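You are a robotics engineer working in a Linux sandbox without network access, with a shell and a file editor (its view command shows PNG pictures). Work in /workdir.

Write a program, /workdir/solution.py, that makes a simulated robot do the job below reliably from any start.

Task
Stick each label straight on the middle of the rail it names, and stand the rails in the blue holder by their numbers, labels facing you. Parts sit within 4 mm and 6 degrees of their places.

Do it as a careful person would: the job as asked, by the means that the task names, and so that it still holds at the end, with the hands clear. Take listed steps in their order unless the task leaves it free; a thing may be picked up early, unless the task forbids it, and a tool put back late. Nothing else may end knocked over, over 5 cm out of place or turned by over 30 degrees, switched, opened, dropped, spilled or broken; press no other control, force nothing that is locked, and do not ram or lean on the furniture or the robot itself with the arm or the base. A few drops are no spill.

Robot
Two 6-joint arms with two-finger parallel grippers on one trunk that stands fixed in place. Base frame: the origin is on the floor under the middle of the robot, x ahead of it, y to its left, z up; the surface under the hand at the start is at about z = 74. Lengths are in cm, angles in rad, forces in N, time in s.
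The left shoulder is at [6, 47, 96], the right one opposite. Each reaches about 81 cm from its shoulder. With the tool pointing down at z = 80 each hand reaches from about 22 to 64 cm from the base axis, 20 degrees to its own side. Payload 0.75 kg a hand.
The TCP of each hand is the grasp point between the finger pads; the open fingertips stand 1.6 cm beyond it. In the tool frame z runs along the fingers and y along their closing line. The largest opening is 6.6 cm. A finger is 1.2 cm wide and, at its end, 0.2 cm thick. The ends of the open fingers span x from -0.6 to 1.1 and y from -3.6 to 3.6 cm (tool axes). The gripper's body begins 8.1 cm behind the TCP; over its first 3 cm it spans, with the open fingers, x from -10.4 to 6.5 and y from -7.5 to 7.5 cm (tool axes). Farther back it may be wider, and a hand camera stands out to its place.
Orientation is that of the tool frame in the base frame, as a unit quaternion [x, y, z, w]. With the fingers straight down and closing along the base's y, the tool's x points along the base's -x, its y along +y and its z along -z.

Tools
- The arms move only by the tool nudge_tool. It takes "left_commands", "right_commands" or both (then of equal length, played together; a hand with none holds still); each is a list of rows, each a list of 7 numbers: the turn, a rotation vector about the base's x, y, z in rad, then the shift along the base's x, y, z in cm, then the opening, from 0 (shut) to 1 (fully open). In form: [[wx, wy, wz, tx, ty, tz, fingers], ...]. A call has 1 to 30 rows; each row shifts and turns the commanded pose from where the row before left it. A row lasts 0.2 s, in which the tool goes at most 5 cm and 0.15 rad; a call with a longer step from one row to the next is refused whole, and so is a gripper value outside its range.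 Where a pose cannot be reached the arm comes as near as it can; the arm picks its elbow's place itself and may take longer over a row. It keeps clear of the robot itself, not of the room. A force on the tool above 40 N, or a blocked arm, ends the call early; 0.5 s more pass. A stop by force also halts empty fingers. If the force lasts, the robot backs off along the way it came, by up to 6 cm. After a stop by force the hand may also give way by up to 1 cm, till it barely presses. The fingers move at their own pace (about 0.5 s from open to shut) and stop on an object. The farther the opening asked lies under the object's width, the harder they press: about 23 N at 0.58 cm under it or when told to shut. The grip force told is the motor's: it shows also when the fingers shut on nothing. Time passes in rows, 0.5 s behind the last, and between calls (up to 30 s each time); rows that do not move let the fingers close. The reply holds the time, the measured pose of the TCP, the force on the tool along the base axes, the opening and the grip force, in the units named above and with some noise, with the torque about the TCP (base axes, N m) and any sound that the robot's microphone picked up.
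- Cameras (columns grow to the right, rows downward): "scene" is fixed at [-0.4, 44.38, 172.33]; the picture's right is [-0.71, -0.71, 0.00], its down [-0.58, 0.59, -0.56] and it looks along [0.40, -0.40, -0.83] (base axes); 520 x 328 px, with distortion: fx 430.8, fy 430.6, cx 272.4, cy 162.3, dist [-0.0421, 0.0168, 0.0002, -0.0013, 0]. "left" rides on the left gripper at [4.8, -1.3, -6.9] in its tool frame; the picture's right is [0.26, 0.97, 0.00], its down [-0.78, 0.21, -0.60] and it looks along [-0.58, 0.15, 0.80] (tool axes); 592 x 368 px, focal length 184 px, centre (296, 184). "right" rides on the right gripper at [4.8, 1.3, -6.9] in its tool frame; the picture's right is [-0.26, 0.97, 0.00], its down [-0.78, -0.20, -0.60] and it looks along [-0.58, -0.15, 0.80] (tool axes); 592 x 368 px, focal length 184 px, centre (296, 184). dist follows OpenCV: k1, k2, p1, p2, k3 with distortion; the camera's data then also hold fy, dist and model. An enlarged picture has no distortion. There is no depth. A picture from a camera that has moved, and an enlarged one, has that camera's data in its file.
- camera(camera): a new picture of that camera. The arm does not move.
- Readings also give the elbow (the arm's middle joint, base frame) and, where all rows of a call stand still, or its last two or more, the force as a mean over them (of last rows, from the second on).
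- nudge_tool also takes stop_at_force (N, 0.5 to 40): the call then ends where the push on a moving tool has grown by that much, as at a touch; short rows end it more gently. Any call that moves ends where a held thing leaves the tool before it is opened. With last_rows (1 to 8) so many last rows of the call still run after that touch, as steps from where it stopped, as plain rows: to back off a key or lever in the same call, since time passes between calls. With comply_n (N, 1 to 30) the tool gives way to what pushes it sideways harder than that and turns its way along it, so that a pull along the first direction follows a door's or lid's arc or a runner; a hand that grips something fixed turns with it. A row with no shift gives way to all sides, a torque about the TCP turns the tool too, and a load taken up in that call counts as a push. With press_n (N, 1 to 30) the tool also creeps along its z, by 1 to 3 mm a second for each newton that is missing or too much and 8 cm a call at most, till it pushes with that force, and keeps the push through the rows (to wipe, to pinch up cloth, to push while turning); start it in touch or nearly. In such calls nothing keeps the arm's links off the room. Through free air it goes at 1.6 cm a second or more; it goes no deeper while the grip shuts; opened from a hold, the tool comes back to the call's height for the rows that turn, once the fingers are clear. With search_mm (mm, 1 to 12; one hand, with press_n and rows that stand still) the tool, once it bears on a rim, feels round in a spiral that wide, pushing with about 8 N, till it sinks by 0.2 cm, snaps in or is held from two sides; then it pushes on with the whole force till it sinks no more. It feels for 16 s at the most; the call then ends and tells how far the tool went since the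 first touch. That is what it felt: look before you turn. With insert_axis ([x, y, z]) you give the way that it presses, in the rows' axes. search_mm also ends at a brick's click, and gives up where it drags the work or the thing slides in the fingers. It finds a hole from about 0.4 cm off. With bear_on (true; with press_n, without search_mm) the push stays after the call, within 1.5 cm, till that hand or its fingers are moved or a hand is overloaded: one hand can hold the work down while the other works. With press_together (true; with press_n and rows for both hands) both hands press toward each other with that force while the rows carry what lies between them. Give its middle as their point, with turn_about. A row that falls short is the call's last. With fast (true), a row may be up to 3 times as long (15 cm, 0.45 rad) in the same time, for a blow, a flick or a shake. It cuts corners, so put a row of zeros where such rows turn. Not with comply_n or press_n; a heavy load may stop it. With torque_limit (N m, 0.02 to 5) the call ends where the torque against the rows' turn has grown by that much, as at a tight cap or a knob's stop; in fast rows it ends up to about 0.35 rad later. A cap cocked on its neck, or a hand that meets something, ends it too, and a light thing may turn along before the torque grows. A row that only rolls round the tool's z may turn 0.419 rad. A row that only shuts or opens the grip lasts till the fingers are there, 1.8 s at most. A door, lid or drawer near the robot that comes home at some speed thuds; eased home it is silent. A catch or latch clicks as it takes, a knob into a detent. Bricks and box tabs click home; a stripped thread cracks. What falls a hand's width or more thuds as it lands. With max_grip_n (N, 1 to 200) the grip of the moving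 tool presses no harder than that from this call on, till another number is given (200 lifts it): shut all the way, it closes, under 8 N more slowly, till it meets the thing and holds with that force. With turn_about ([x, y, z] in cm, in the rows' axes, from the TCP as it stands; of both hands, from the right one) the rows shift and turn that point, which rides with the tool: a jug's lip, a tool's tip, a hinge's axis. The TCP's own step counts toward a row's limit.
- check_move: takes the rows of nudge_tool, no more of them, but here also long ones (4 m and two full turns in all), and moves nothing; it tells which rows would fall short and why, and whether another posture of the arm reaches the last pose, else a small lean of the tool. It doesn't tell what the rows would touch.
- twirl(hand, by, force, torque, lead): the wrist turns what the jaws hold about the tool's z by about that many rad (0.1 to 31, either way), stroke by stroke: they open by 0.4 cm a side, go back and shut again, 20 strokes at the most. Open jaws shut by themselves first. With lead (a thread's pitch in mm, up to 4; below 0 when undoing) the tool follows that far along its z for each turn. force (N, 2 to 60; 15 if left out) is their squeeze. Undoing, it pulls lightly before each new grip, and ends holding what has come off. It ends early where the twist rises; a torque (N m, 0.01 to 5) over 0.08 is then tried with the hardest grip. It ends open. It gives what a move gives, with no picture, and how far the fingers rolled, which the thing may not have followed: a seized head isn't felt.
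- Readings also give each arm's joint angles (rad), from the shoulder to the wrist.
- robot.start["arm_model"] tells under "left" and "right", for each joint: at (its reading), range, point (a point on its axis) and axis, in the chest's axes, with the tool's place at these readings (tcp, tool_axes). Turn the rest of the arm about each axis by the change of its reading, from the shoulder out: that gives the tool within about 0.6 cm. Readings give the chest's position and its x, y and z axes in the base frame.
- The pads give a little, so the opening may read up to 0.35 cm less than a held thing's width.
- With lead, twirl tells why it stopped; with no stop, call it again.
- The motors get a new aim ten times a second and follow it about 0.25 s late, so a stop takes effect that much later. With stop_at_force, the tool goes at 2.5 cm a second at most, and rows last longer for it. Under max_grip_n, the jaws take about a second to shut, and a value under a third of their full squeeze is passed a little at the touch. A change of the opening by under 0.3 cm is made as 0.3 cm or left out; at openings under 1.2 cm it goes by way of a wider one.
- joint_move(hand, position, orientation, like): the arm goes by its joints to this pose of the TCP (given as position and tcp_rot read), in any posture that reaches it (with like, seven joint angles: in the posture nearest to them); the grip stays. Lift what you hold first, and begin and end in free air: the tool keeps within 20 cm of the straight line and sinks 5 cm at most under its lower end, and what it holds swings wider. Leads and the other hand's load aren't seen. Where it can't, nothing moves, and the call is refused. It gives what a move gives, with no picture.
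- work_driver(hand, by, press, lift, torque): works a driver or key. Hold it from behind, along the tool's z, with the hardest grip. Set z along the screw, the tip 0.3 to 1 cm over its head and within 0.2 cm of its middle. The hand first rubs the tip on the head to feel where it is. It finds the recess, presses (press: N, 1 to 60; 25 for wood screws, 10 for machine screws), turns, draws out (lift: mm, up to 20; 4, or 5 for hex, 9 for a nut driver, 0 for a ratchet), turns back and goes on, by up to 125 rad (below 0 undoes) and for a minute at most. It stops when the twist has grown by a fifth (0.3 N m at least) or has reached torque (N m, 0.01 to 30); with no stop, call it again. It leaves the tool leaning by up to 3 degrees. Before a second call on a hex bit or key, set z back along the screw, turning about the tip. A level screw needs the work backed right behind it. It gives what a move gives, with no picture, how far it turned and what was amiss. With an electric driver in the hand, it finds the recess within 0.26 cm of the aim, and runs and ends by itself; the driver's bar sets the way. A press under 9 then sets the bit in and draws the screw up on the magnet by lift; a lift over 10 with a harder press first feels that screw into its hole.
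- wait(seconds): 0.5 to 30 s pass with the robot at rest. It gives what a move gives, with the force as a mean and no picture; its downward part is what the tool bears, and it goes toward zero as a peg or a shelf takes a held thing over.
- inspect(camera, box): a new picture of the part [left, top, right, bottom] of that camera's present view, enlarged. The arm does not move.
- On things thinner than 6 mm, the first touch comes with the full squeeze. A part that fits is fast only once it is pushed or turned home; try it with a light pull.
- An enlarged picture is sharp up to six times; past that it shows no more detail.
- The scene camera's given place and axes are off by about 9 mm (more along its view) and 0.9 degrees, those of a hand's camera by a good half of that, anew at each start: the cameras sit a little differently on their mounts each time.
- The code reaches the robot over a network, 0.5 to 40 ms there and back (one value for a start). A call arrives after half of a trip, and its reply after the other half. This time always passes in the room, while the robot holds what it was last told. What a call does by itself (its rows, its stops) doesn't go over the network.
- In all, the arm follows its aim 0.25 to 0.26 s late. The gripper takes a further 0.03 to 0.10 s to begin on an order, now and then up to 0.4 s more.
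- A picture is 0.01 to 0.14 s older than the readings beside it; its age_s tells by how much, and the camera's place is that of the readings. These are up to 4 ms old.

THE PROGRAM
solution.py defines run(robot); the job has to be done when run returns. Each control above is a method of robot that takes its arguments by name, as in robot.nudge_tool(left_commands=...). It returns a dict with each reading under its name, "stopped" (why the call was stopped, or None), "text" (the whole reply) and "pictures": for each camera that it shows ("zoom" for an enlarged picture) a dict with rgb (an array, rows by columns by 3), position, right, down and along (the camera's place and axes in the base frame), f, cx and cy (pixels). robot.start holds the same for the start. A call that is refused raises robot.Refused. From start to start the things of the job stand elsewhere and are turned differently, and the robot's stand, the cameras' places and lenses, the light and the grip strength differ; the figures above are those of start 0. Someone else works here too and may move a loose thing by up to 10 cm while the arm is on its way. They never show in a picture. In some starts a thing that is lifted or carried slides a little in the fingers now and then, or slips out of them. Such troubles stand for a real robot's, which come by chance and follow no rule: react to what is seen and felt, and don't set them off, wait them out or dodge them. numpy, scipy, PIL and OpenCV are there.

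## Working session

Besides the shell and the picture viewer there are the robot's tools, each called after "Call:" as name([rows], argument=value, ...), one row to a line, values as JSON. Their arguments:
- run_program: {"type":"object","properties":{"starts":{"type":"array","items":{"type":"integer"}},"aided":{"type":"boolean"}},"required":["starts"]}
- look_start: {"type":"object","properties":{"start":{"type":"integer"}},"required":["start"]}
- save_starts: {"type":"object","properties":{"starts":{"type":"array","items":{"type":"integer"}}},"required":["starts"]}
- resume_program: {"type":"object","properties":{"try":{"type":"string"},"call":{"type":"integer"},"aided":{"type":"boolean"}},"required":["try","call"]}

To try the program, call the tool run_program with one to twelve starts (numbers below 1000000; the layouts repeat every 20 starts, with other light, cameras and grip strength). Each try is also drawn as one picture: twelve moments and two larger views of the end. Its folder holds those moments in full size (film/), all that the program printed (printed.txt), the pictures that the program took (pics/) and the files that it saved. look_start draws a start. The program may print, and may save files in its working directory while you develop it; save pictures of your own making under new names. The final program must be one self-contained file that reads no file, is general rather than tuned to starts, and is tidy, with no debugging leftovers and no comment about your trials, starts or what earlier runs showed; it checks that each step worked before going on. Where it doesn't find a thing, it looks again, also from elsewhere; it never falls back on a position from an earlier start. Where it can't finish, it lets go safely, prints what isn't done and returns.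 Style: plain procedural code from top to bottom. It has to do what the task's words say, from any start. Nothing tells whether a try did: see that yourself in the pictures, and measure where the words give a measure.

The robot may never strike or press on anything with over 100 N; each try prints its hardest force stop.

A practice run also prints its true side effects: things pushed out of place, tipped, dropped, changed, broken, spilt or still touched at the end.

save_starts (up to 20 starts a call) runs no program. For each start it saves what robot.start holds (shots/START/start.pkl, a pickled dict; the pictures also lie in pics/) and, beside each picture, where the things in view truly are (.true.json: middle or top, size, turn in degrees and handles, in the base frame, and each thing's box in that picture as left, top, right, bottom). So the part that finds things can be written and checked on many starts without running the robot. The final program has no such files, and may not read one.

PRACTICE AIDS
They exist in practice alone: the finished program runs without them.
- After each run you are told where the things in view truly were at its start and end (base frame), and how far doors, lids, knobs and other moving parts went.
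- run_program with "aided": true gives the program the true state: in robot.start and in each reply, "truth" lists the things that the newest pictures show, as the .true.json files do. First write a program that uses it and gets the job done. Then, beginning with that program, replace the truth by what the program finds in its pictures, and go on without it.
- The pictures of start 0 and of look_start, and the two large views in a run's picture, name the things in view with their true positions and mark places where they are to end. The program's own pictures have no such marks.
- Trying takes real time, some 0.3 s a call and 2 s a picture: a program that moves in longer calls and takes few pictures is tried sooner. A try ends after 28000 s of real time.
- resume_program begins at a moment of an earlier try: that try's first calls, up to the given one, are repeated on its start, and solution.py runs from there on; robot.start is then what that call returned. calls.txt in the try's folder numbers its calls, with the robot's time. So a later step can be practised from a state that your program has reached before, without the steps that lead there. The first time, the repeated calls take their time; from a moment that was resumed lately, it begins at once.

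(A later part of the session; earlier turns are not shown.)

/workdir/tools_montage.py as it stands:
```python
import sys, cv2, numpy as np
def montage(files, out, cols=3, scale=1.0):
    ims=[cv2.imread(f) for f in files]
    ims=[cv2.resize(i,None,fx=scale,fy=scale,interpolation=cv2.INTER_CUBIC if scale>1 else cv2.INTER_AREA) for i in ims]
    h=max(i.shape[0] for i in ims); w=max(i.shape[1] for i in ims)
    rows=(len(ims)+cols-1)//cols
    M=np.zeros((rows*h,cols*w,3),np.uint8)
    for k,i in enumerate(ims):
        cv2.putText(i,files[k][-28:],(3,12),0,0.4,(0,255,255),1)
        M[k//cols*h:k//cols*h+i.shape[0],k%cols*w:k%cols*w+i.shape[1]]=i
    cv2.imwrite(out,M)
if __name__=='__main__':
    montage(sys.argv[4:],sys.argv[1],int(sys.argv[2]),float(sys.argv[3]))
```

View /workdir/v/m1.png

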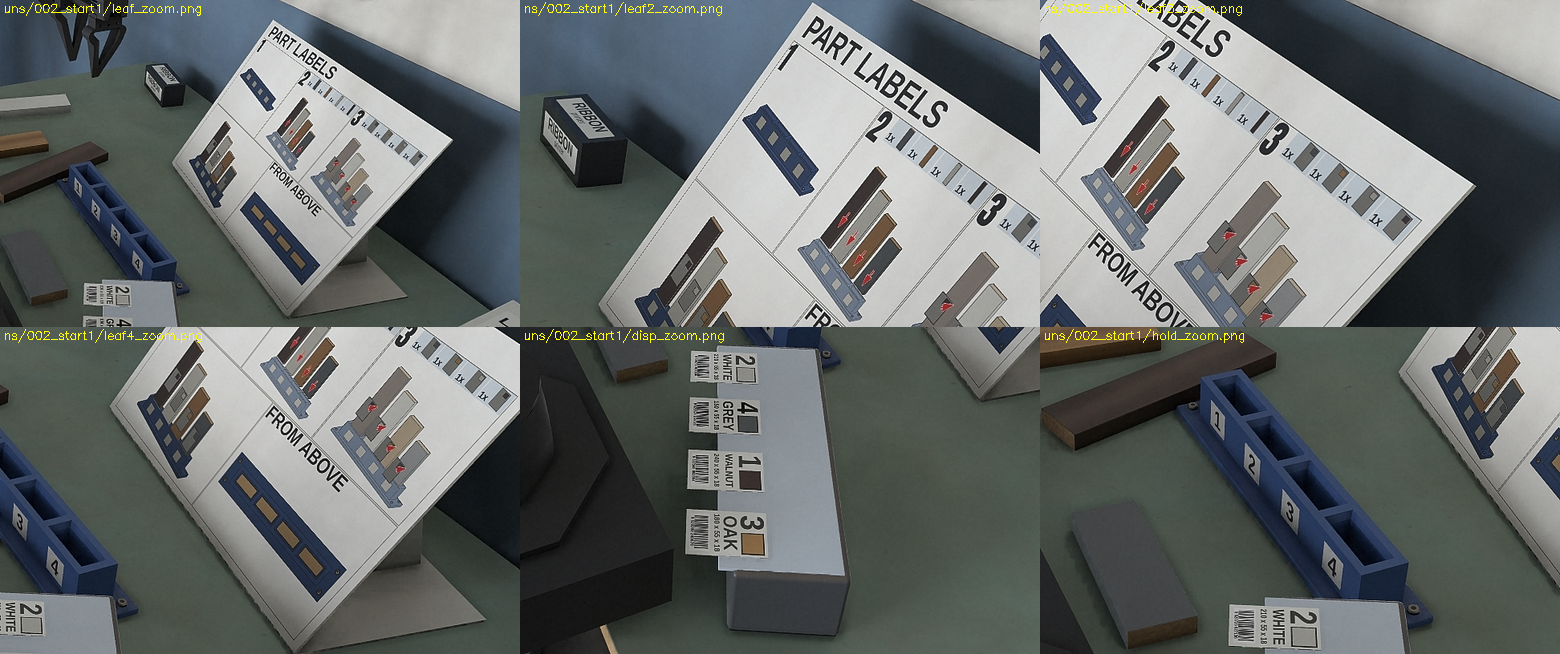

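View /workdir/runs/002_start1/film.png

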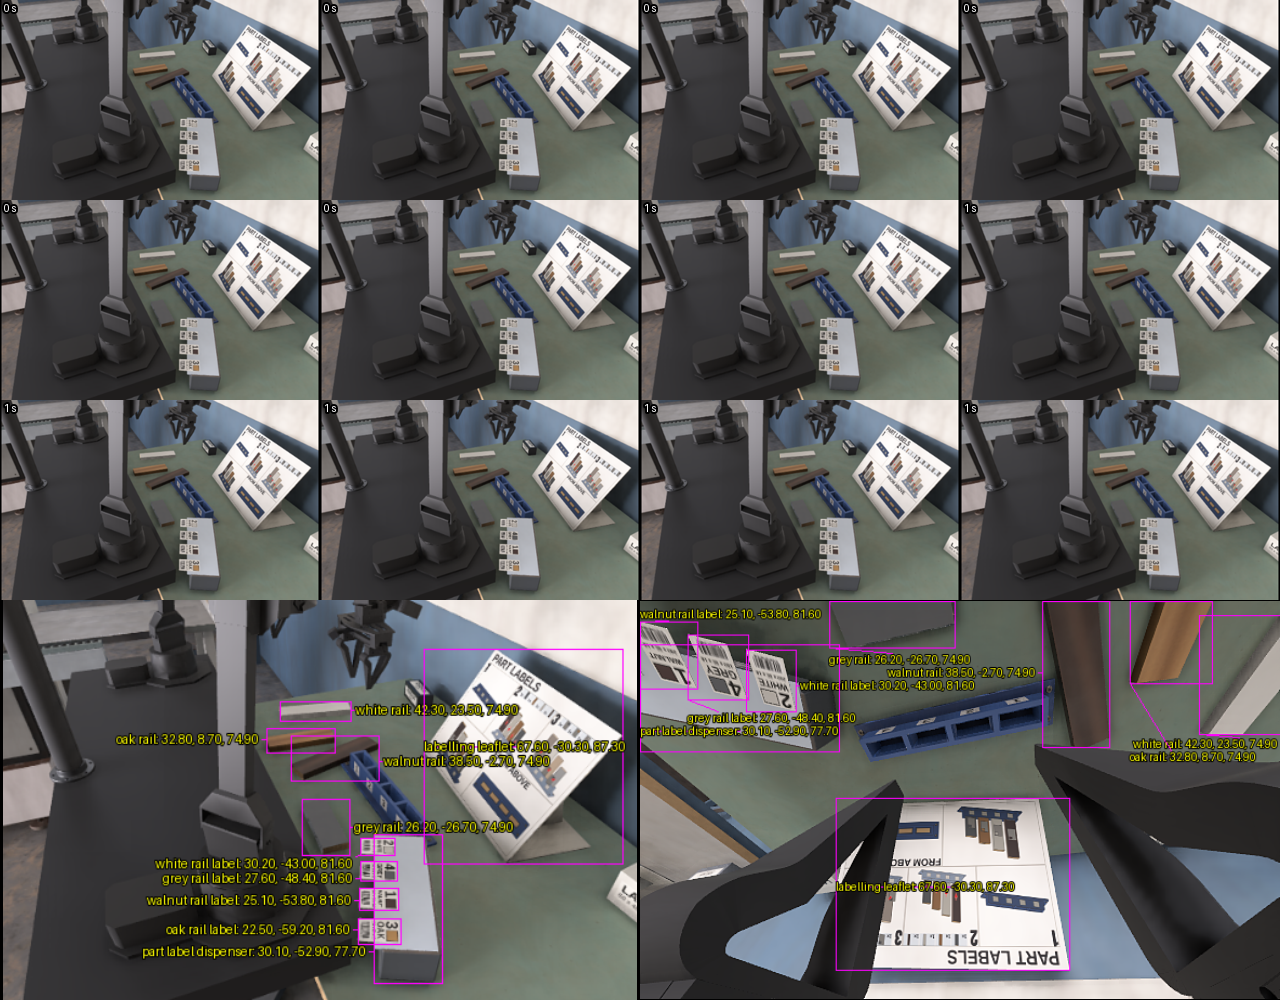

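```bash
cd /workdir; cat > solution.py <<'E'
import numpy as np, cv2, time
from scipy.spatial.transform import Rotation as Rot
def run(robot):
    def sv(n,r):
        for k,p in r['pictures'].items():
            cv2.imwrite(f'{n}_{k}.png',p['rgb'][...,::-1])
    def show(n,r):
        print(n,r['time'],r['right_position'],r['right_tcp_rot'],r['right_ft_force'],r['right_finger_gap'],r['right_joint angles'],r['stopped'],list(r['pictures']))
    r=robot.start; show('s',r)
    for i in range(2):
        r=robot.nudge_tool(right_commands=[[0,0,0,0,0,0,1]]); show('zero',r)
    print(r['text'][-600:]); print(list(r))
    for i in range(6):
        r=robot.nudge_tool(right_commands=[[0,0,0,0.1,0,0,1]]); show('x+.1',r)
    for i in range(6):
        r=robot.nudge_tool(right_commands=[[0,0,0,0,0,0.1,1]]); show('z+.1',r)
    for i in range(4):
        r=robot.nudge_tool(right_commands=[[0,0,0,0,0.1,0,1]]); show('y+.1',r)
    r=robot.nudge_tool(right_commands=[[0,0,0,0,-4,0,1]]*6); show('y-24',r)
    r=robot.wait(seconds=1); show('wait',r)
    r=robot.nudge_tool(right_commands=[[0,0,0,0,0,-2,1]]*4); show('z-8',r)
    r=robot.wait(seconds=1); show('wait',r)
    r=robot.nudge_tool(right_commands=[[0,0,0,0,0,2,1]]*1); show('z+2',r)
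    r=robot.check_move(right_commands=[[0,0,0,-25,0,-10,1]]); print({k:v for k,v in r.items() if k!='truth'})
    r=robot.check_move(right_commands=[[0,0,0,5,0,0,1]]); print(r['text'])
    sv('a',robot.camera(camera='right'))
    sv('a',robot.camera(camera='scene'))
E
```

```text
(no output)
```

Call:
run_program(starts=[1])

```text
start 1: the program ran to its end; ended at 20 s after 27 calls; force stops 0; side effects: none; picture: runs/003_start1/film.png
truly, at the start (base frame, cm): walnut rail middle [38.5, -2.7, 74.9], turned -75.0 degrees; walnut rail label middle [25.1, -53.8, 81.6], turned -116.0 degrees; white rail middle [42.3, 23.5, 74.9], turned 79.0 degrees; white rail label middle [30.2, -43.0, 81.6], turned -116.0 degrees; oak rail middle [32.8, 8.7, 74.9], turned -95.0 degrees; oak rail label middle [22.5, -59.2, 81.6], turned -116.0 degrees; grey rail middle [26.2, -26.7, 74.9], turned -3.0 degrees; grey rail label middle [27.6, -48.4, 81.6], turned -116.0 degrees; labelling leaflet middle [67.6, -30.3, 87.3], turned -98.0 degrees; part label dispenser middle [30.1, -52.9, 77.7], turned -116.0 degrees
truly, at the end (base frame, cm): walnut rail middle [38.5, -2.7, 74.9], turned -75.0 degrees; walnut rail label middle [25.1, -53.8, 81.6], turned -116.0 degrees; white rail middle [42.3, 23.5, 74.9], turned 79.0 degrees; white rail label middle [30.2, -43.0, 81.6], turned -116.0 degrees; oak rail middle [32.8, 8.7, 74.9], turned -95.0 degrees; oak rail label middle [22.5, -59.2, 81.6], turned -116.0 degrees; grey rail middle [26.2, -26.7, 74.9], turned -3.0 degrees; grey rail label middle [27.6, -48.4, 81.6], turned -116.0 degrees; part label dispenser middle [30.1, -52.9, 77.7], turned -116.0 degrees; labelling leaflet middle [67.6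, -30.3, 87.3], turned -98.0 degrees
, 0.0, 1.557, 0.717] None []
z+.1 6.4 [37.35, -19.44, 103.38] [-0.003, 1.0, -0.004, -0.004] [-5.6, -5.4, -4.1] 6.6 [0.721, 0.208, 0.0, 1.389, 0.0, 1.557, 0.716] None []
z+.1 7.1 [37.38, -19.43, 103.53] [-0.003, 1.0, -0.004, -0.004] [-5.8, -4.6, -3.1] 6.6 [0.721, 0.208, 0.0, 1.384, 0.0, 1.564, 0.716] None []
z+.1 7.8 [37.38, -19.43, 103.54] [-0.003, 1.0, -0.004, -0.004] [-5.5, -5.5, -3.6] 6.6 [0.721, 0.208, 0.0, 1.384, 0.0, 1.564, 0.716] None []
z+.1 8.5 [37.44, -19.4, 103.68] [-0.003, 1.0, -0.004, -0.004] [-5.1, -5.4, -3.4] 6.6 [0.721, 0.211, 0.0, 1.374, 0.0, 1.569, 0.716] None []
z+.1 9.2 [37.43, -19.38, 103.81] [-0.003, 1.0, -0.004, -0.004] [-6.3, -5.2, -2.9] 6.6 [0.721, 0.211, 0.0, 1.368, 0.0, 1.574, 0.716] None []
z+.1 9.9 [37.4, -19.42, 103.83] [-0.003, 1.0, -0.005, -0.006] [-6.2, -4.5, -3.6] 6.6 [0.721, 0.211, 0.0, 1.368, 0.0, 1.578, 0.716] None []
y+.1 10.7 [37.45, -19.37, 103.98] [-0.003, 1.0, -0.004, -0.004] [-7.1, -6.4, -3.9] 6.6 [0.721, 0.211, 0.0, 1.363, 0.0, 1.58, 0.716] None []
y+.1 11.4 [37.48, -19.35, 103.93] [-0.003, 1.0, -0.004, -0.005] [-5.4, -5.6, -3.4] 6.6 [0.721, 0.213, 0.0, 1.363, 0.0, 1.58, 0.716] None []
y+.1 12.1 [37.52, -19.21, 103.89] [-0.003, 1.0, -0.004, -0.005] [-4.9, -6.4, -2.7] 6.6 [0.723, 0.218, 0.0, 1.358, 0.0, 1.58, 0.716] None []
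y+.1 12.8 [37.44, -19.04, 103.92] [-0.003, 1.0, -0.004, -0.004] [-5.5, -5.5, -3.9] 6.6 [0.726, 0.22, 0.0, 1.354, 0.0, 1.581, 0.721] None []
y-24 14.5 [37.47, -42.73, 103.77] [-0.001, 1.0, 0.0, -0.01] [6.4, 1.2, 2.4] 6.6 [0.133, -0.122, 0.0, 1.784, 0.003, 1.499, 0.129] None []
wait 16.0 [37.45, -42.76, 103.75] [-0.001, 1.0, 0.0, -0.01] [7.1, 1.5, 3.4] 6.6 [0.133, -0.122, 0.0, 1.785, 0.003, 1.499, 0.129] None []
z-8 17.3 [37.37, -42.9, 96.55] [-0.002, 1.0, 0.002, 0.0] [-0.2, -0.1, 2.3] 6.6 [0.127, -0.087, 0.0, 1.993, 0.003, 1.236, 0.122] None []
wait 18.8 [37.4, -42.87, 96.47] [-0.002, 1.0, 0.002, 0.0] [0.9, -0.2, 4.3] 6.6 [0.127, -0.086, 0.0, 1.993, 0.003, 1.234, 0.122] None []
z+2 19.5 [37.21, -42.91, 97.49] [-0.002, 1.0, 0.0, -0.014] [0.0, 1.1, -4.0] 6.6 [0.127, -0.086, 0.0, 1.958, 0.003, 1.297, 0.122] None []
{'stopped': None, 'text': "right hand would fall short: row 1 (row 1: the arm would meet the robot's body; short by 4.5 cm and 0.0 rad; no clear posture reaches the last pose from here)", 'right hand would fall short': "row 1 (row 1: the arm would meet the robot's body; short by 4.5 cm and 0.0 rad; no clear posture reaches the last pose from here)", 'pictures': {}}
every row is in reach
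```

```bash
cd /workdir; d=$(ls -d runs/* | tail -1); cat $d/printed.txt; head -5 $d/calls.txt
```

```text
s 0.0 [36.98, -19.35, 103.22] [-0.003, 1.0, -0.005, -0.005] [1.0, 0.3, 0.2] 6.6 [0.728, 0.202, 0.0, 1.401, 0.0, 1.553, 0.723] None ['scene', 'right', 'left']
zero 0.7 [36.98, -19.33, 103.22] [-0.003, 1.0, -0.005, -0.005] [0.5, -0.6, 1.0] 6.6 [0.728, 0.202, 0.0, 1.401, 0.0, 1.553, 0.723] None []
zero 1.4 [36.98, -19.33, 103.22] [-0.003, 1.0, -0.005, -0.005] [1.2, -0.6, 0.2] 6.6 [0.728, 0.202, 0.0, 1.401, 0.0, 1.553, 0.723] None []
left_joint angles: [1.056, 0.272, 0.0, 1.234, -0.002, 1.651, 1.052]
left_elbow: [12.81, 35.0, 123.31]
right_position: [36.98, -19.33, 103.22]
right_tcp_rot: [-0.003, 1.0, -0.005, -0.005]
right_ft_force: [1.2, -0.6, 0.2]
right_mean force: [0.52, 0.08, 0.12]
right_torque: [-0.04, 0.05, 0.01]
right_finger_gap: 6.6
right_grip_force: 0.0
right_joint angles: [0.728, 0.202, 0.0, 1.401, 0.0, 1.553, 0.723]
right_elbow: [14.8, -39.1, 124.21]
right joints allow a turn about the tool's z of: [2.269, -3.665]
chest position: [-0.01, 0.01, 96.0]
chest axes: [[1.0, 0.0, 0.0], [0.0, 1.0, 0.0], [0.0, 0.0, 1.0]]
['stopped', 'text', 'time', 'left_position', 'left_tcp_rot', 'left_ft_force', 'left_mean force', 'left_torque', 'left_finger_gap', 'left_grip_force', 'left_joint angles', 'left_elbow', 'right_position', 'right_tcp_rot', 'right_ft_force', 'right_mean force', 'right_torque', 'right_finger_gap', 'right_grip_force', 'right_joint angles', 'right_elbow', "right joints allow a turn about the tool's z of", 'chest position', 'chest axes', 'pictures']
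x+.1 2.1 [36.99, -19.33, 103.22] [-0.003, 1.0, -0.005, -0.005] [-2.5, -1.4, -2.0] 6.6 [0.728, 0.202, 0.0, 1.401, 0.0, 1.553, 0.723] None []
x+.1 2.9 [37.0, -19.36, 103.22] [-0.002, 1.0, -0.005, -0.005] [-4.1, -3.3, -2.6] 6.6 [0.728, 0.202, 0.0, 1.401, 0.0, 1.553, 0.723] None []
x+.1 3.6 [37.1, -19.4, 103.34] [-0.002, 1.0, -0.004, -0.005] [-5.7, -5.0, -3.8] 6.6 [0.726, 0.202, 0.0, 1.398, 0.0, 1.555, 0.721] None []
x+.1 4.3 [37.1, -19.4, 103.34] [-0.002, 1.0, -0.004, -0.005] [-6.0, -4.3, -3.3] 6.6 [0.726, 0.202, 0.0, 1.398, 0.0, 1.555, 0.721] None []
x+.1 5.0 [37.21, -19.4, 103.39] [-0.003, 1.0, -0.004, -0.004] [-5.6, -4.8, -3.2] 6.6 [0.724, 0.204, 0.0, 1.393, 0.0, 1.557, 0.719] None []
x+.1 5.7 [37.29, -19.46, 103.32] [-0.003, 1.0, -0.004, -0.004] [-6.2, -5.2, -2.9] 6.6 [0.723, 0.206, 0.0, 1.393, 0.0, 1.557, 0.717] None []
z+.1 6.4 [37.35, -19.44, 103.38] [-0.003, 1.0, -0.004, -0.004] [-5.6, -5.4, -4.1] 6.6 [0.721, 0.208, 0.0, 1.389, 0.0, 1.557, 0.716] None []
z+.1 7.1 [37.38, -19.43, 103.53] [-0.003, 1.0, -0.004, -0.004] [-5.8, -4.6, -3.1] 6.6 [0.721, 0.208, 0.0, 1.384, 0.0, 1.564, 0.716] None []
z+.1 7.8 [37.38, -19.43, 103.54] [-0.003, 1.0, -0.004, -0.004] [-5.5, -5.5, -3.6] 6.6 [0.721, 0.208, 0.0, 1.384, 0.0, 1.564, 0.716] None []
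z+.1 8.5 [37.44, -19.4, 103.68] [-0.003, 1.0, -0.004, -0.004] [-5.1, -5.4, -3.4] 6.6 [0.721, 0.211, 0.0, 1.374, 0.0, 1.569, 0.716] None []
z+.1 9.2 [37.43, -19.38, 103.81] [-0.003, 1.0, -0.004, -0.004] [-6.3, -5.2, -2.9] 6.6 [0.721, 0.211, 0.0, 1.368, 0.0, 1.574, 0.716] None []
z+.1 9.9 [37.4, -19.42, 103.83] [-0.003, 1.0, -0.005, -0.006] [-6.2, -4.5, -3.6] 6.6 [0.721, 0.211, 0.0, 1.368, 0.0, 1.578, 0.716] None []
y+.1 10.7 [37.45, -19.37, 103.98] [-0.003, 1.0, -0.004, -0.004] [-7.1, -6.4, -3.9] 6.6 [0.721, 0.211, 0.0, 1.363, 0.0, 1.58, 0.716] None []
y+.1 11.4 [37.48, -19.35, 103.93] [-0.003, 1.0, -0.004, -0.005] [-5.4, -5.6, -3.4] 6.6 [0.721, 0.213, 0.0, 1.363, 0.0, 1.58, 0.716] None []
y+.1 12.1 [37.52, -19.21, 103.89] [-0.003, 1.0, -0.004, -0.005] [-4.9, -6.4, -2.7] 6.6 [0.723, 0.218, 0.0, 1.358, 0.0, 1.58, 0.716] None []
y+.1 12.8 [37.44, -19.04, 103.92] [-0.003, 1.0, -0.004, -0.004] [-5.5, -5.5, -3.9] 6.6 [0.726, 0.22, 0.0, 1.354, 0.0, 1.581, 0.721] None []
y-24 14.5 [37.47, -42.73, 103.77] [-0.001, 1.0, 0.0, -0.01] [6.4, 1.2, 2.4] 6.6 [0.133, -0.122, 0.0, 1.784, 0.003, 1.499, 0.129] None []
wait 16.0 [37.45, -42.76, 103.75] [-0.001, 1.0, 0.0, -0.01] [7.1, 1.5, 3.4] 6.6 [0.133, -0.122, 0.0, 1.785, 0.003, 1.499, 0.129] None []
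z-8 17.3 [37.37, -42.9, 96.55] [-0.002, 1.0, 0.002, 0.0] [-0.2, -0.1, 2.3] 6.6 [0.127, -0.087, 0.0, 1.993, 0.003, 1.236, 0.122] None []
wait 18.8 [37.4, -42.87, 96.47] [-0.002, 1.0, 0.002, 0.0] [0.9, -0.2, 4.3] 6.6 [0.127, -0.086, 0.0, 1.993, 0.003, 1.234, 0.122] None []
z+2 19.5 [37.21, -42.91, 97.49] [-0.002, 1.0, 0.0, -0.014] [0.0, 1.1, -4.0] 6.6 [0.127, -0.086, 0.0, 1.958, 0.003, 1.297, 0.122] None []
{'stopped': None, 'text': "right hand would fall short: row 1 (row 1: the arm would meet the robot's body; short by 4.5 cm and 0.0 rad; no clear posture reaches the last pose from here)", 'right hand would fall short': "row 1 (row 1: the arm would meet the robot's body; short by 4.5 cm and 0.0 rad; no clear posture reaches the last pose from here)", 'pictures': {}}
every row is in reach
1 0.7 s nudge_tool
2 1.4 s nudge_tool
3 2.1 s nudge_tool
4 2.9 s nudge_tool
5 3.6 s nudge_tool
```

```bash
cd /workdir; cat > fitfk.py <<'E'
import pickle,numpy as np
from scipy.spatial.transform import Rotation as Rot
def fk(m,q):
    R=np.eye(3);t=np.zeros(3)
    for a,p,d in zip(m['axis'],m['point'],np.array(q)-m['at']):
        r=Rot.from_rotvec(np.array(a)*d).as_matrix(); p=np.array(p)
        t=t+R@(p-r@p); R=R@r
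    return R@m['tcp']+t+[0,0,96], R@np.array(m['tool_axes']).T
D=[pickle.load(open(f'shots/{s}/start.pkl','rb')) for s in range(20)]
np.set_printoptions(precision=3,suppress=True,linewidth=150)
for h in ['left','right']:
    m=D[0]['arm_model'][h]
    print(h,fk(m,np.zeros(7)))
    for k in range(7):
        mm=dict(m); mm['tcp']=m['point'][k]; 
        q=np.zeros(7); q[k:]=m['at'][k:]
        p,R=fk(mm,q); print(k,p, R@np.array(m['tool_axes'])@m['axis'][k])
    for d in D[:8]:
        p,R=fk(m,d[h+'_joint angles']); Rm=Rot.from_quat(d[h+'_tcp_rot']).as_matrix()
        pic=d['pictures'][h]
        print(p-d[h+'_position'],Rot.from_matrix(R@Rm.T).as_rotvec(),d['chest position'],Rm.T@(pic['position']-d[h+'_position']),Rm.T@pic['along'],pic['f'],pic['rgb'].shape,d[h+'_position'])
for d in D: print({k:(v if k!='rgb' else v.shape) for k,v in d['pictures']['scene'].items() if k in('position','f','rgb')}, d['arm_model']['right']['point'][1], d['pictures']['right']['f'],d['pictures']['left']['f'])
E
python3 fitfk.py
```

```text
left (array([ 11.957,  46.994, 175.981]), array([[ 1.   ,  0.001, -0.001],
       [-0.001,  1.   , -0.   ],
       [ 0.001,  0.   ,  1.   ]]))
0 [ 6.  47.  91.2] [-0. -0. -1.]
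1 [ 6. 47. 96.] [-0.  1.  0.]
2 [ 6. 47. 96.] [0. 0. 0.]
3 [ 11.954  47.004 126.004] [-0.  1.  0.]
4 [ 11.959  47.001 146.008] [-0.  0. -1.]
5 [ 11.961  47.005 156.008] [-0.  1.  0.]
6 [ 11.96   46.995 166.479] [ 0.  0. -1.]
[-0.054  0.039 -0.003] [0.001 0.001 0.001] [0.0, -0.01, 96.0] [ 4.732 -1.383 -6.946] [-0.576  0.154  0.803] 183.9 (368, 592, 3) [38.19, 32.42, 107.16]
[-0.007  0.008  0.015] [-0.001  0.001  0.001] [-0.01, 0.01, 96.0] [ 4.706 -1.352 -6.941] [-0.575  0.151  0.804] 183.9 (368, 592, 3) [27.39, 9.19, 105.25]
[-0.045 -0.013  0.068] [-0.001  0.     0.002] [0.01, -0.01, 95.99] [ 4.731 -1.345 -6.939] [-0.576  0.155  0.802] 183.9 (368, 592, 3) [32.49, 13.69, 98.81]
[ 0.017  0.004 -0.022] [-0.    -0.     0.002] [-0.01, -0.0, 95.99] [ 4.731 -1.351 -6.932] [-0.577  0.154  0.802] 183.9 (368, 592, 3) [33.2, 11.91, 101.1]
[-0.025 -0.009  0.029] [ 0.001 -0.001 -0.   ] [0.0, -0.01, 96.0] [ 4.735 -1.365 -6.94 ] [-0.576  0.154  0.803] 183.9 (368, 592, 3) [36.52, 20.26, 102.56]
[ 0.003  0.027 -0.011] [ 0.001 -0.001 -0.001] [0.01, 0.0, 96.0] [ 4.932 -1.416 -6.753] [-0.579  0.153  0.801] 183.9 (368, 592, 3) [34.84, 27.95, 104.96]
[-0.019  0.006 -0.046] [ 0.     0.001 -0.   ] [0.01, 0.0, 96.01] [ 4.718 -1.339 -6.917] [-0.577  0.151  0.803] 183.9 (368, 592, 3) [37.93, 17.27, 99.07]
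[ 0.003  0.035 -0.005] [0.    0.001 0.002] [-0.02, 0.01, 95.99] [ 4.716 -1.34  -6.963] [-0.576  0.154  0.803] 183.9 (368, 592, 3) [33.59, 10.66, 102.52]
right (array([ 11.955, -47.004, 175.972]), array([[ 1.   , -0.001, -0.001],
       [ 0.001,  1.   , -0.   ],
       [ 0.001,  0.   ,  1.   ]]))
0 [  6.   -47.    91.19] [-0. -0.  1.]
1 [  6. -47.  96.] [0. 1. 0.]
2 [  6. -47.  96.] [0. 0. 0.]
3 [ 11.958 -47.002 126.004] [0. 1. 0.]
4 [ 11.961 -46.999 145.994] [ 0. -0.  1.]
5 [ 11.961 -47.003 155.998] [0. 1. 0.]
6 [ 11.956 -47.003 166.47 ] [-0. -0.  1.]
[-0.027  0.052 -0.013] [-0.001  0.002  0.   ] [0.0, -0.01, 96.0] [ 4.895  1.321 -6.99 ] [-0.576 -0.153  0.803] 183.9 (368, 592, 3) [34.31, -7.78, 96.68]
[ 0.045 -0.007  0.041] [ 0.    -0.    -0.002] [-0.01, 0.01, 96.0] [ 4.873  1.249 -7.024] [-0.576 -0.155  0.803] 183.9 (368, 592, 3) [36.98, -19.35, 103.22]
[ 0.001  0.018 -0.013] [-0.     0.001  0.   ] [0.01, -0.01, 95.99] [ 4.895  1.301 -7.   ] [-0.577 -0.152  0.802] 183.9 (368, 592, 3) [30.34, -18.12, 109.28]
[0.006 0.022 0.061] [ 0.001 -0.002  0.   ] [-0.01, -0.0, 95.99] [ 4.921  1.321 -7.01 ] [-0.578 -0.152  0.802] 183.9 (368, 592, 3) [26.68, -11.06, 107.01]
[-0.018 -0.034 -0.035] [-0.002  0.001 -0.002] [0.0, -0.01, 96.0] [ 4.946  1.295 -7.016] [-0.575 -0.154  0.804] 183.9 (368, 592, 3) [34.59, -6.6, 96.67]
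[-0.002  0.006 -0.011] [-0.     0.002 -0.002] [0.01, 0.0, 96.0] [ 4.904  1.307 -7.022] [-0.577 -0.154  0.802] 183.9 (368, 592, 3) [28.4, -4.91, 103.78]
[-0.004  0.011  0.01 ] [-0.     0.     0.001] [0.01, 0.0, 96.01] [ 4.928  1.275 -7.006] [-0.577 -0.155  0.802] 183.9 (368, 592, 3) [27.38, -9.16, 108.31]
[-0.024  0.012 -0.054] [-0.001  0.002  0.001] [-0.02, 0.01, 95.99] [ 4.917  1.312 -6.99 ] [-0.575 -0.152  0.804] 183.9 (368, 592, 3) [29.68, -19.21, 108.46]
{'position': array([ -0.4 ,  44.38, 172.33]), 'f': 430.8, 'rgb': (328, 520, 3)} [6.0, -47.0, 0.0] 183.9 183.9
{'position': array([  1.11, -97.7 , 138.65]), 'f': 379.4, 'rgb': (328, 520, 3)} [6.0, -47.0, 0.0] 183.9 183.9
{'position': array([-13.03,  39.9 , 158.05]), 'f': 426.3, 'rgb': (328, 520, 3)} [6.0, -47.0, 0.0] 183.9 183.9
{'position': array([ -10.14, -110.02,  164.63]), 'f': 430.8, 'rgb': (328, 520, 3)} [6.0, -47.0, 0.0] 183.9 183.9
{'position': array([-28.69,  48.91, 143.2 ]), 'f': 430.8, 'rgb': (328, 520, 3)} [6.0, -47.0, 0.0] 183.9 183.9
{'position': array([ 26.5 , -93.78, 144.53]), 'f': 367.9, 'rgb': (328, 520, 3)} [6.0, -47.0, 0.0] 183.9 183.9
{'position': array([-17.03,  45.87, 156.79]), 'f': 400.7, 'rgb': (328, 520, 3)} [6.0, -47.0, 0.0] 183.9 183.9
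{'position': array([-22.41,  31.77, 153.1 ]), 'f': 430.8, 'rgb': (328, 520, 3)} [6.0, -47.0, 0.0] 183.9 183.9
{'position': array([  2.46,  86.26, 185.83]), 'f': 430.8, 'rgb': (328, 520, 3)} [6.0, -47.0, 0.0] 183.9 183.9
{'position': array([  2.41, -91.87, 157.51]), 'f': 345.8, 'rgb': (328, 520, 3)} [6.0, -47.0, 0.0] 183.9 183.9
{'position': array([-54.96, -76.19, 232.45]), 'f': 430.8, 'rgb': (328, 520, 3)} [6.0, -47.0, 0.0] 183.9 183.9
{'position': array([ -2.  ,  28.7 , 172.93]), 'f': 419.6, 'rgb': (328, 520, 3)} [6.0, -47.0, 0.0] 183.9 183.9
{'position': array([-61.33, -86.8 , 215.94]), 'f': 430.8, 'rgb': (328, 520, 3)} [6.0, -47.0, 0.0] 183.9 183.9
{'position': array([  9.81, -88.28, 159.61]), 'f': 343.3, 'rgb': (328, 520, 3)} [6.0, -47.0, 0.0] 183.9 183.9
{'position': array([ 44.87,  73.94, 148.47]), 'f': 311.6, 'rgb': (328, 520, 3)} [6.0, -47.0, 0.0] 183.9 183.9
{'position': array([  7.88,  58.2 , 167.65]), 'f': 424.0, 'rgb': (328, 520, 3)} [6.0, -47.0, 0.0] 183.9 183.9
{'position': array([ 16.14, -74.65, 154.37]), 'f': 312.4, 'rgb': (328, 520, 3)} [6.0, -47.0, 0.0] 183.9 183.9
{'position': array([-22.29,  37.85, 157.36]), 'f': 430.8, 'rgb': (328, 520, 3)} [6.0, -47.0, 0.0] 183.9 183.9
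{'position': array([-39.09,  92.51, 199.67]), 'f': 430.8, 'rgb': (328, 520, 3)} [6.0, -47.0, 0.0] 183.9 183.9
{'position': array([ 12.11, -94.76, 147.91]), 'f': 378.1, 'rgb': (328, 520, 3)} [6.0, -47.0, 0.0] 183.9 183.9
```

```bash
cd /workdir; cat > lib0.py <<'E'
import numpy as np, cv2, pickle
from scipy.spatial.transform import Rotation as Rot
np.set_printoptions(precision=3,suppress=True,linewidth=170)
SH={'left':np.array([6.,47,96]),'right':np.array([6.,-47,96])}
L1=np.hypot(5.955,30); B0=np.arctan2(5.955,30); L2=30.; L3=19.97
def rv(v): return Rot.from_rotvec(v).as_matrix()
def Rz(a): return rv([0,0,a])
def Ry(a): return rv([0,a,0])
def Rx(a): return rv([a,0,0])
def logR(R): return Rot.from_matrix(R).as_rotvec()
def unit(v): v=np.array(v,float); return v/np.linalg.norm(v)
def fk(h,q):
    a1=q[1]+B0;a2=q[1]+q[2]
    W=Rz(q[0])@np.array([L1*np.sin(a1)+L2*np.sin(a2),0,L1*np.cos(a1)+L2*np.cos(a2)])
    R=Rz(q[0])@Ry(a2)@Rz(q[3])@Ry(q[4])@Rz(q[5])
    return SH[h]+W+L3*R[:,2],R
def wrap(a): return (a+np.pi)%(2*np.pi)-np.pi
def ik(h,p,R,like=None):
    W=p-L3*R[:,2]-SH[h]; psi=np.arctan2(W[1],W[0]); rho=np.hypot(W[0],W[1]); d=np.hypot(rho,W[2])
    if d>L1+L2-.01: return None
    g=np.arctan2(rho,W[2]); a1=g-np.arccos((L1**2+d*d-L2**2)/(2*L1*d)); a2=g+np.arccos((L2**2+d*d-L1**2)/(2*L2*d))
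    M=(Rz(psi)@Ry(a2)).T@R
    b=np.arccos(np.clip(M[2,2],-1,1)); r5=np.arctan2(M[1,2],M[0,2]); r7=np.arctan2(M[2,1],-M[2,0])
    c=[np.array([psi,a1-B0,a2-a1+B0,r5,b,r7]),np.array([psi,a1-B0,a2-a1+B0,wrap(r5+np.pi),-b,wrap(r7+np.pi)])]
    if like is None: return c[0]
    return min(c,key=lambda q:np.abs(q-like).sum())
def readq(h,r):
    q=np.array(r[h+'_joint angles'])[[0,1,3,4,5,6]]
    return q*([-1,1,1,-1,1,-1] if h=='left' else 1)
def pose(h,r): return np.array(r[h+'_position']),Rot.from_quat(r[h+'_tcp_rot']).as_matrix()
def tool(head,pitch,roll=0):
    """fingers point along heading, pitch below level (deg); roll 0: closing line level, camera under/behind"""
    return Rz(np.radians(head))@Ry(np.radians(90+pitch))@Rz(np.radians(roll))
S={};LOG=[]
def init(robot):
    S['robot']=robot; S['r']=robot.start
    for h in SH:
        p,R=pose(h,robot.start); S[h]=dict(p=p,R=R,g=min(1,robot.start[h+'_finger_gap']/6.6))
def here(h): return pose(h,S['r'])
def rows_to(h,p,R,g=None,step=4.,rstep=.13):
    a=S[h]; d=p-a['p']; w=logR(R@a['R'].T)
    n=int(max(1,np.ceil(np.linalg.norm(d)/step),np.ceil(np.linalg.norm(w)/rstep)))
    return [list(w/n)+list(d/n)+[a['g'] if g is None else g]]*n
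def send(h,rows,**kw):
    for i in range(0,len(rows),30):
        rr=[[float(x) for x in r] for r in rows[i:i+30]]
        r=S['robot'].nudge_tool(**{h+'_commands':rr},**kw); S['r']=r; a=S[h]
        for x in rr: a['p']=a['p']+x[3:6]; a['R']=rv(x[:3])@a['R']; a['g']=x[6]
        LOG.append((h,a['p'].copy(),a['R'].copy(),{k:v for k,v in r.items() if k not in('pictures','truth')}))
        if r['stopped']:
            print('STOP',r['stopped']); a['p'],a['R']=here(h); break
    return r
def go(h,p,R,g=None,step=4.,rstep=.13,**kw): return send(h,rows_to(h,np.array(p,float),R,g,step,rstep),**kw)
def settle(h,p,R,n=2):
    for i in range(n):
        pm,Rm=here(h); go(h,S[h]['p']+p-pm,R@Rm.T@S[h]['R'])
def reach(h,p,R,g=None,**kw):
    go(h,p,R,g,**kw); settle(h,np.array(p,float),R)
def grip(h,g,n=1,**kw): return send(h,[[0]*6+[g]]*n,**kw)
def show(n,h='right'):
    r=S['r']; print(n,r['time'],r[h+'_position'],r[h+'_ft_force'],'gap',r[h+'_finger_gap'],r[h+'_grip_force'],readq(h,r),r['stopped'] or '',r.get('sound',''))
def proj(pic,P):
    d=np.atleast_2d(P)-pic['position']; z=d@pic['along']
    return np.stack([pic['f']*(d@pic['right'])/z+pic['cx'],pic['f']*(d@pic['down'])/z+pic['cy']],-1)
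PICS={}
def keep(n,pic,r):
    cv2.imwrite(n+'.png',pic['rgb'][...,::-1]); PICS[n]=dict(pic,r={k:v for k,v in r.items() if k!='pictures'})
    return pic
def snap(n,cam):
    r=S['robot'].camera(camera=cam); return keep(n,r['pictures'][cam],r)
def zoom(n,cam,box):
    r=S['robot'].inspect(camera=cam,box=[int(b) for b in box]); return keep(n,r['pictures']['zoom'],r)
def zoom_scene(n,P,half=30):
    sc=S.setdefault('scene',None) or S['robot'].camera(camera='scene')['pictures']['scene']; S['scene']=sc
    u,v=proj(sc,P)[0]; return zoom(n,'scene',[max(0,u-half*1.58),max(0,v-half),min(520,u+half*1.58),min(328,v+half)])
def truth(name,r=None):
    for t in (r or S['r']).get('truth',[]):
        if t['name']==name: return t
def dump():
    pickle.dump(LOG,open('log.pkl','wb')); pickle.dump(PICS,open('pics.pkl','wb'))
E
cat > exp.py <<'E'
def run(robot):
    init(robot); h='right'
    try:
        t=truth('white rail label'); print(t)
        snap('f_open',h)
        grip(h,0.3); snap('f_03',h)
        grip(h,0.); snap('f_shut',h); zoom('f_shutz',h,[216,110,376,210]); show('shut')
        grip(h,1.)
        reach('left',[32,8,100],tool(-75,20)); reach(h,[36,-10,96],tool(20,90))
        snap('g1','left'); 
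        reach(h,[36,-10,96],tool(100,90))
        snap('g2','left'); 
        reach('left',[30,30,105],tool(0,90))
        # friction probe
        reach(h,[36,-25,92],tool(20,90))
        rng=np.random.default_rng(0); q0=ik(h,S[h]['p'],S[h]['R'])
        for k in range(40):
            q=q0+rng.uniform(-1,1,6)*[.03,.03,.03,.08,.08,.08]
            go(h,*fk(h,q))
        reach(h,[48,-42,92],tool(5,90)); snap('d1',h)
        zoom('d1z',h,[196,60,396,184])
    finally: dump()
E
cat lib0.py exp.py > solution.py
```

```text
(no output)
```

Call:
run_program(starts=[15], aided=true)

```text
start 15: the program ran to its end; ended at 61 s after 69 calls; force stops 0; side effects: none; picture: runs/004_start15/film.png
truly, at the start (base frame, cm): walnut rail middle [38.2, 10.9, 74.9], turned -69.0 degrees; walnut rail label middle [53.5, -46.1, 81.6], turned -85.0 degrees; white rail middle [52.8, 35.5, 74.9], turned -64.0 degrees; white rail label middle [52.4, -34.1, 81.6], turned -85.0 degrees; oak rail middle [46.0, 22.5, 74.9], turned -88.0 degrees; oak rail label middle [54.0, -52.0, 81.6], turned -85.0 degrees; grey rail middle [35.9, -14.4, 74.9], turned 74.0 degrees; grey rail label middle [52.9, -40.1, 81.6], turned -85.0 degrees; part label dispenser middle [57.3, -42.7, 77.7], turned -85.0 degrees; spare band roll middle [40.0, -98.5, 75.1], turned -90.0 degrees
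truly, at the end (base frame, cm): walnut rail middle [38.2, 10.9, 74.9], turned -69.0 degrees; walnut rail label middle [53.5, -46.1, 81.6], turned -85.0 degrees; white rail middle [52.8, 35.5, 74.9], turned -64.0 degrees; white rail label middle [52.4, -34.1, 81.6], turned -85.0 degrees; oak rail middle [46.0, 22.5, 74.9], turned -88.0 degrees; oak rail label middle [54.0, -52.0, 81.6], turned -85.0 degrees; grey rail middle [35.9, -14.4, 74.9], turned 74.0 degrees; grey rail label middle [52.9, -40.1, 81.6], turned -85.0 degrees; part label dispenser middle [57.3, -42.7, 77.7], turned -85.0 degrees; label roll box middle [83.0, -54.0, 77.5], turned -85.0 degrees
{'name': 'white rail label', 'centre': [52.4, -34.1, 81.6], 'size': [4.0, 6.0, 0.0], 'yaw': -85.0, 'tilt': 0, 'foot_top_z': [81.5, 81.6]}
shut 1.9 [36.99, -65.85, 100.65] [1.7, -0.5, 0.7] gap 0.0 26.2 [-0.545  0.044  1.698 -0.003  1.428 -0.543]
```

```bash
cd /workdir; d=$(ls -d runs/* | tail -1); python3 tools_montage.py v/m1.png 3 1 $d/{f_open,f_03,f_shut,f_shutz,g1,g2,d1,d1z}.png
```

```text
(no output)
```

View /workdir/v/m1.png

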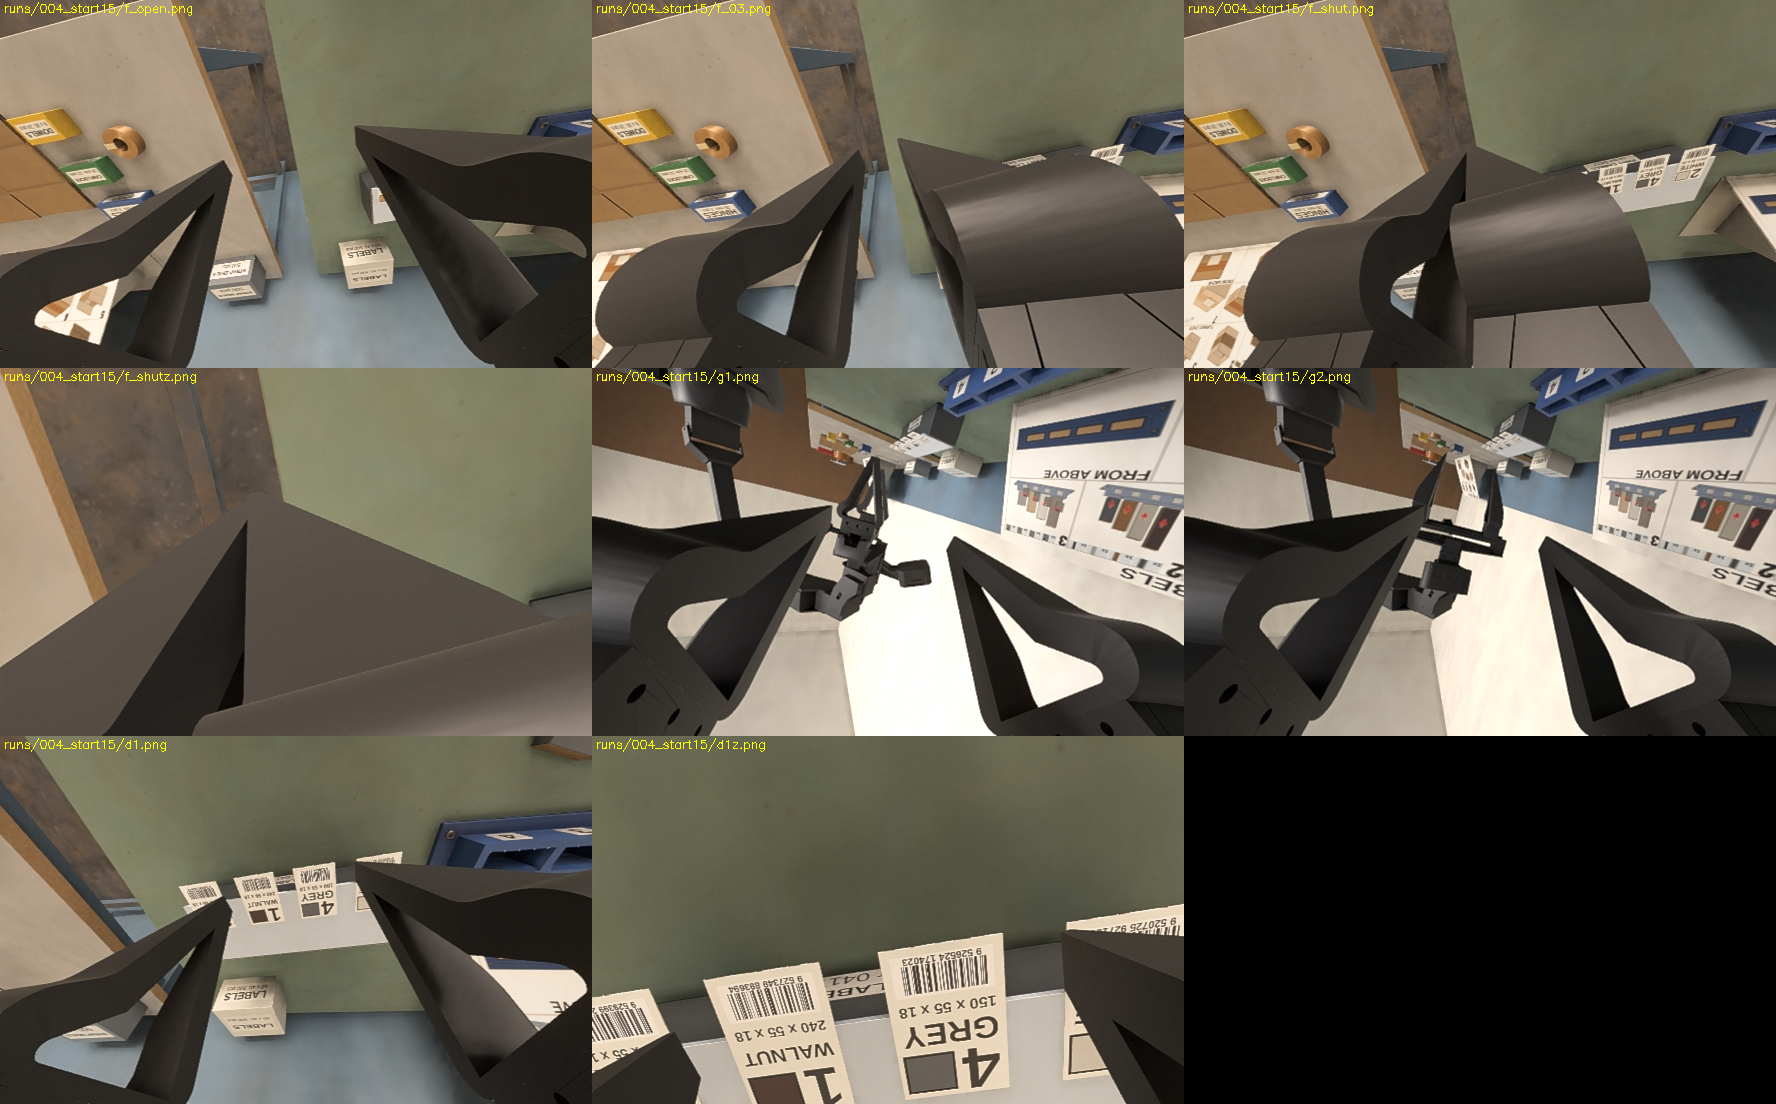

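```bash
cd /workdir; cat > an1.py <<'E'
import sys; from lib0 import *
L=pickle.load(open(sys.argv[1]+'/log.pkl','rb'))
prev=None;rows=[]
for h,p,R,r in L:
    if h!='right': continue
    q=readq(h,r); qc=ik(h,p,R,q)
    if prev is not None and qc is not None: rows.append(np.r_[q-prev,qc-q])
    prev=q
A=np.array(rows)
for j in range(6):
    for s in (1,-1):
        m=A[:,j]*s>0.004
        print(j,s,m.sum(),A[m,6+j].mean().round(4),A[m,6+j].std().round(4))
print(A[12:30]*1000)
E
python3 an1.py runs/004_start15
```

```text
0 1 19 0.002 0.0036
0 -1 20 -0.0026 0.0029
1 1 13 0.0059 0.003
1 -1 14 -0.0164 0.002
2 1 19 0.0035 0.0036
2 -1 20 -0.0115 0.0041
3 1 19 0.0163 0.0059
3 -1 26 0.0085 0.0042
4 1 19 0.0041 0.0031
4 -1 23 -0.0075 0.0027
5 1 25 -0.003 0.0044
5 -1 22 -0.0089 0.0053
[[   1.       2.      13.     131.       2.    -127.       2.146    9.283    6.599   19.655   -2.245  -14.867]
 [  14.     -16.      14.    -105.       3.      69.       3.192  -16.472    3.761    3.148    2.327    2.328]
 [ -24.       0.     -24.     -17.     -21.      27.      -6.27     6.874  -14.319   11.929   -7.481   -7.755]
 [  14.       0.      37.     127.       0.       5.      -1.329    4.534    6.815   21.977   -5.095  -12.232]
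 [   2.       0.     -33.     -30.     -21.     -52.       1.054    4.848  -11.912   10.481   -9.725  -14.667]
 [  -7.      30.      27.     -54.       0.      -6.      -4.102    4.882    9.025    6.291   -2.337   -6.806]
 [   0.     -12.     -17.      75.     -47.      49.       2.405  -16.212   -6.521   16.487  -10.436   -7.596]
 [ -30.       3.      14.     -96.      89.     -92.       1.788   10.472    3.208    8.342    4.456   -5.935]
 [   9.     -15.      -4.      84.     -94.      -6.       7.914  -15.47   -12.998   13.455   -4.879   -0.982]
 [   5.       0.     -20.     -26.       5.      98.       7.021  -12.576  -14.573    4.897    1.01     0.214]
 [  -4.      24.       3.     -79.      47.      44.      -1.282    8.04    -1.111    7.923    6.876   -2.961]
 [  14.       5.       2.      37.       5.      12.      -0.83     3.788    4.976   22.08     0.453   -4.09 ]
 [  28.      -8.      17.      14.      -8.     -30.       1.684  -17.884    3.446   19.631   -6.091   -7.58 ]
 [ -29.      -2.       4.      66.     -63.      -8.      -1.373    0.582   -3.349   23.173   -9.392   -8.663]
 [  27.      10.     -30.      -1.     120.      35.       2.393    4.588  -15.136   13.226    9.21    -7.152]
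 [ -43.       2.      31.      -6.     -64.    -112.      -1.327    2.871    6.378   12.623   -6.983  -11.126]
 [  37.       0.     -19.     -40.      -5.     101.       0.86    -0.075  -12.05     7.273   -7.941   -0.343]
 [ -46.       0.       5.     -82.      33.    -138.       1.178  -11.567    3.844    7.582    3.294   -8.747]]
```

```bash
cd /workdir; cat > exp.py <<'E'
def run(robot):
    init(robot); h='right'
    try:
        t=truth('white rail label'); c=np.array(t['centre']); hd=t['yaw']+90
        u=Rz(np.radians(hd))[:,0]
        R=tool(hd,30,90); tip=c-1.2*u; p=tip-1.6*R[:,2]
        reach(h,[42,-40,96],tool(hd,70,0)); snap('a0',h)
        reach(h,p-4*u+[0,0,8],R,0.45); snap('a1',h)
        reach(h,p-4*u,R); snap('a2',h); zoom_scene('a2s',c); show('pre')
        reach(h,p,R); snap('a3',h); zoom('a3z',h,[196,90,376,200]); zoom_scene('a3s',c); show('in')
    finally: dump()
E
cat lib0.py exp.py > solution.py
cat > last.sh <<'E'
d=$(ls -d runs/* | tail -1); c=$1; s=$2; shift 2; python3 tools_montage.py v/m1.png $c $s $(for n in "$@"; do echo $d/$n.png; done); echo $d; tail -1 $d/calls.txt
E
```

```text
(no output)
```

Call:
run_program(starts=[15], aided=true)

```text
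start 15: the program ran to its end; ended at 15 s after 20 calls; force stops 0; side effects: none; picture: runs/005_start15/film.png
truly, at the start (base frame, cm): walnut rail middle [38.2, 10.9, 74.9], turned -69.0 degrees; walnut rail label middle [53.5, -46.1, 81.6], turned -85.0 degrees; white rail middle [52.8, 35.5, 74.9], turned -64.0 degrees; white rail label middle [52.4, -34.1, 81.6], turned -85.0 degrees; oak rail middle [46.0, 22.5, 74.9], turned -88.0 degrees; oak rail label middle [54.0, -52.0, 81.6], turned -85.0 degrees; grey rail middle [35.9, -14.4, 74.9], turned 74.0 degrees; grey rail label middle [52.9, -40.1, 81.6], turned -85.0 degrees; part label dispenser middle [57.3, -42.7, 77.7], turned -85.0 degrees; spare band roll middle [40.0, -98.5, 75.1], turned -90.0 degrees
truly, at the end (base frame, cm): walnut rail middle [38.2, 10.9, 74.9], turned -69.0 degrees; walnut rail label middle [53.5, -46.1, 81.6], turned -85.0 degrees; white rail middle [52.8, 35.5, 74.9], turned -64.0 degrees; white rail label middle [52.4, -34.1, 81.6], turned -85.0 degrees; oak rail middle [46.0, 22.5, 74.9], turned -88.0 degrees; oak rail label middle [54.0, -52.0, 81.6], turned -85.0 degrees; grey rail middle [35.9, -14.4, 74.9], turned 74.0 degrees; grey rail label middle [52.9, -40.1, 81.6], turned -85.0 degrees; part label dispenser middle [57.3, -42.7, 77.7], turned -85.0 degrees; label roll box middle [83.0, -54.0, 77.5], turned -85.0 degrees
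pre 12.8 [44.15, -37.93, 86.27] [0.4, -0.8, 1.0] gap 3.0 0.1 [ 0.209  0.075  2.389  1.182  0.051 -0.36 ]  
in 15.0 [44.16, -37.87, 86.09] [-0.7, -1.9, 0.5] gap 3.0 0.0 [ 0.213  0.084  2.389  1.3    0.042 -0.457]
```

```bash
cd /workdir; bash last.sh 3 0.85 a1 a2 a2s a3 a3z a3s
```

```text
runs/005_start15
20 15.1 s inspect
```

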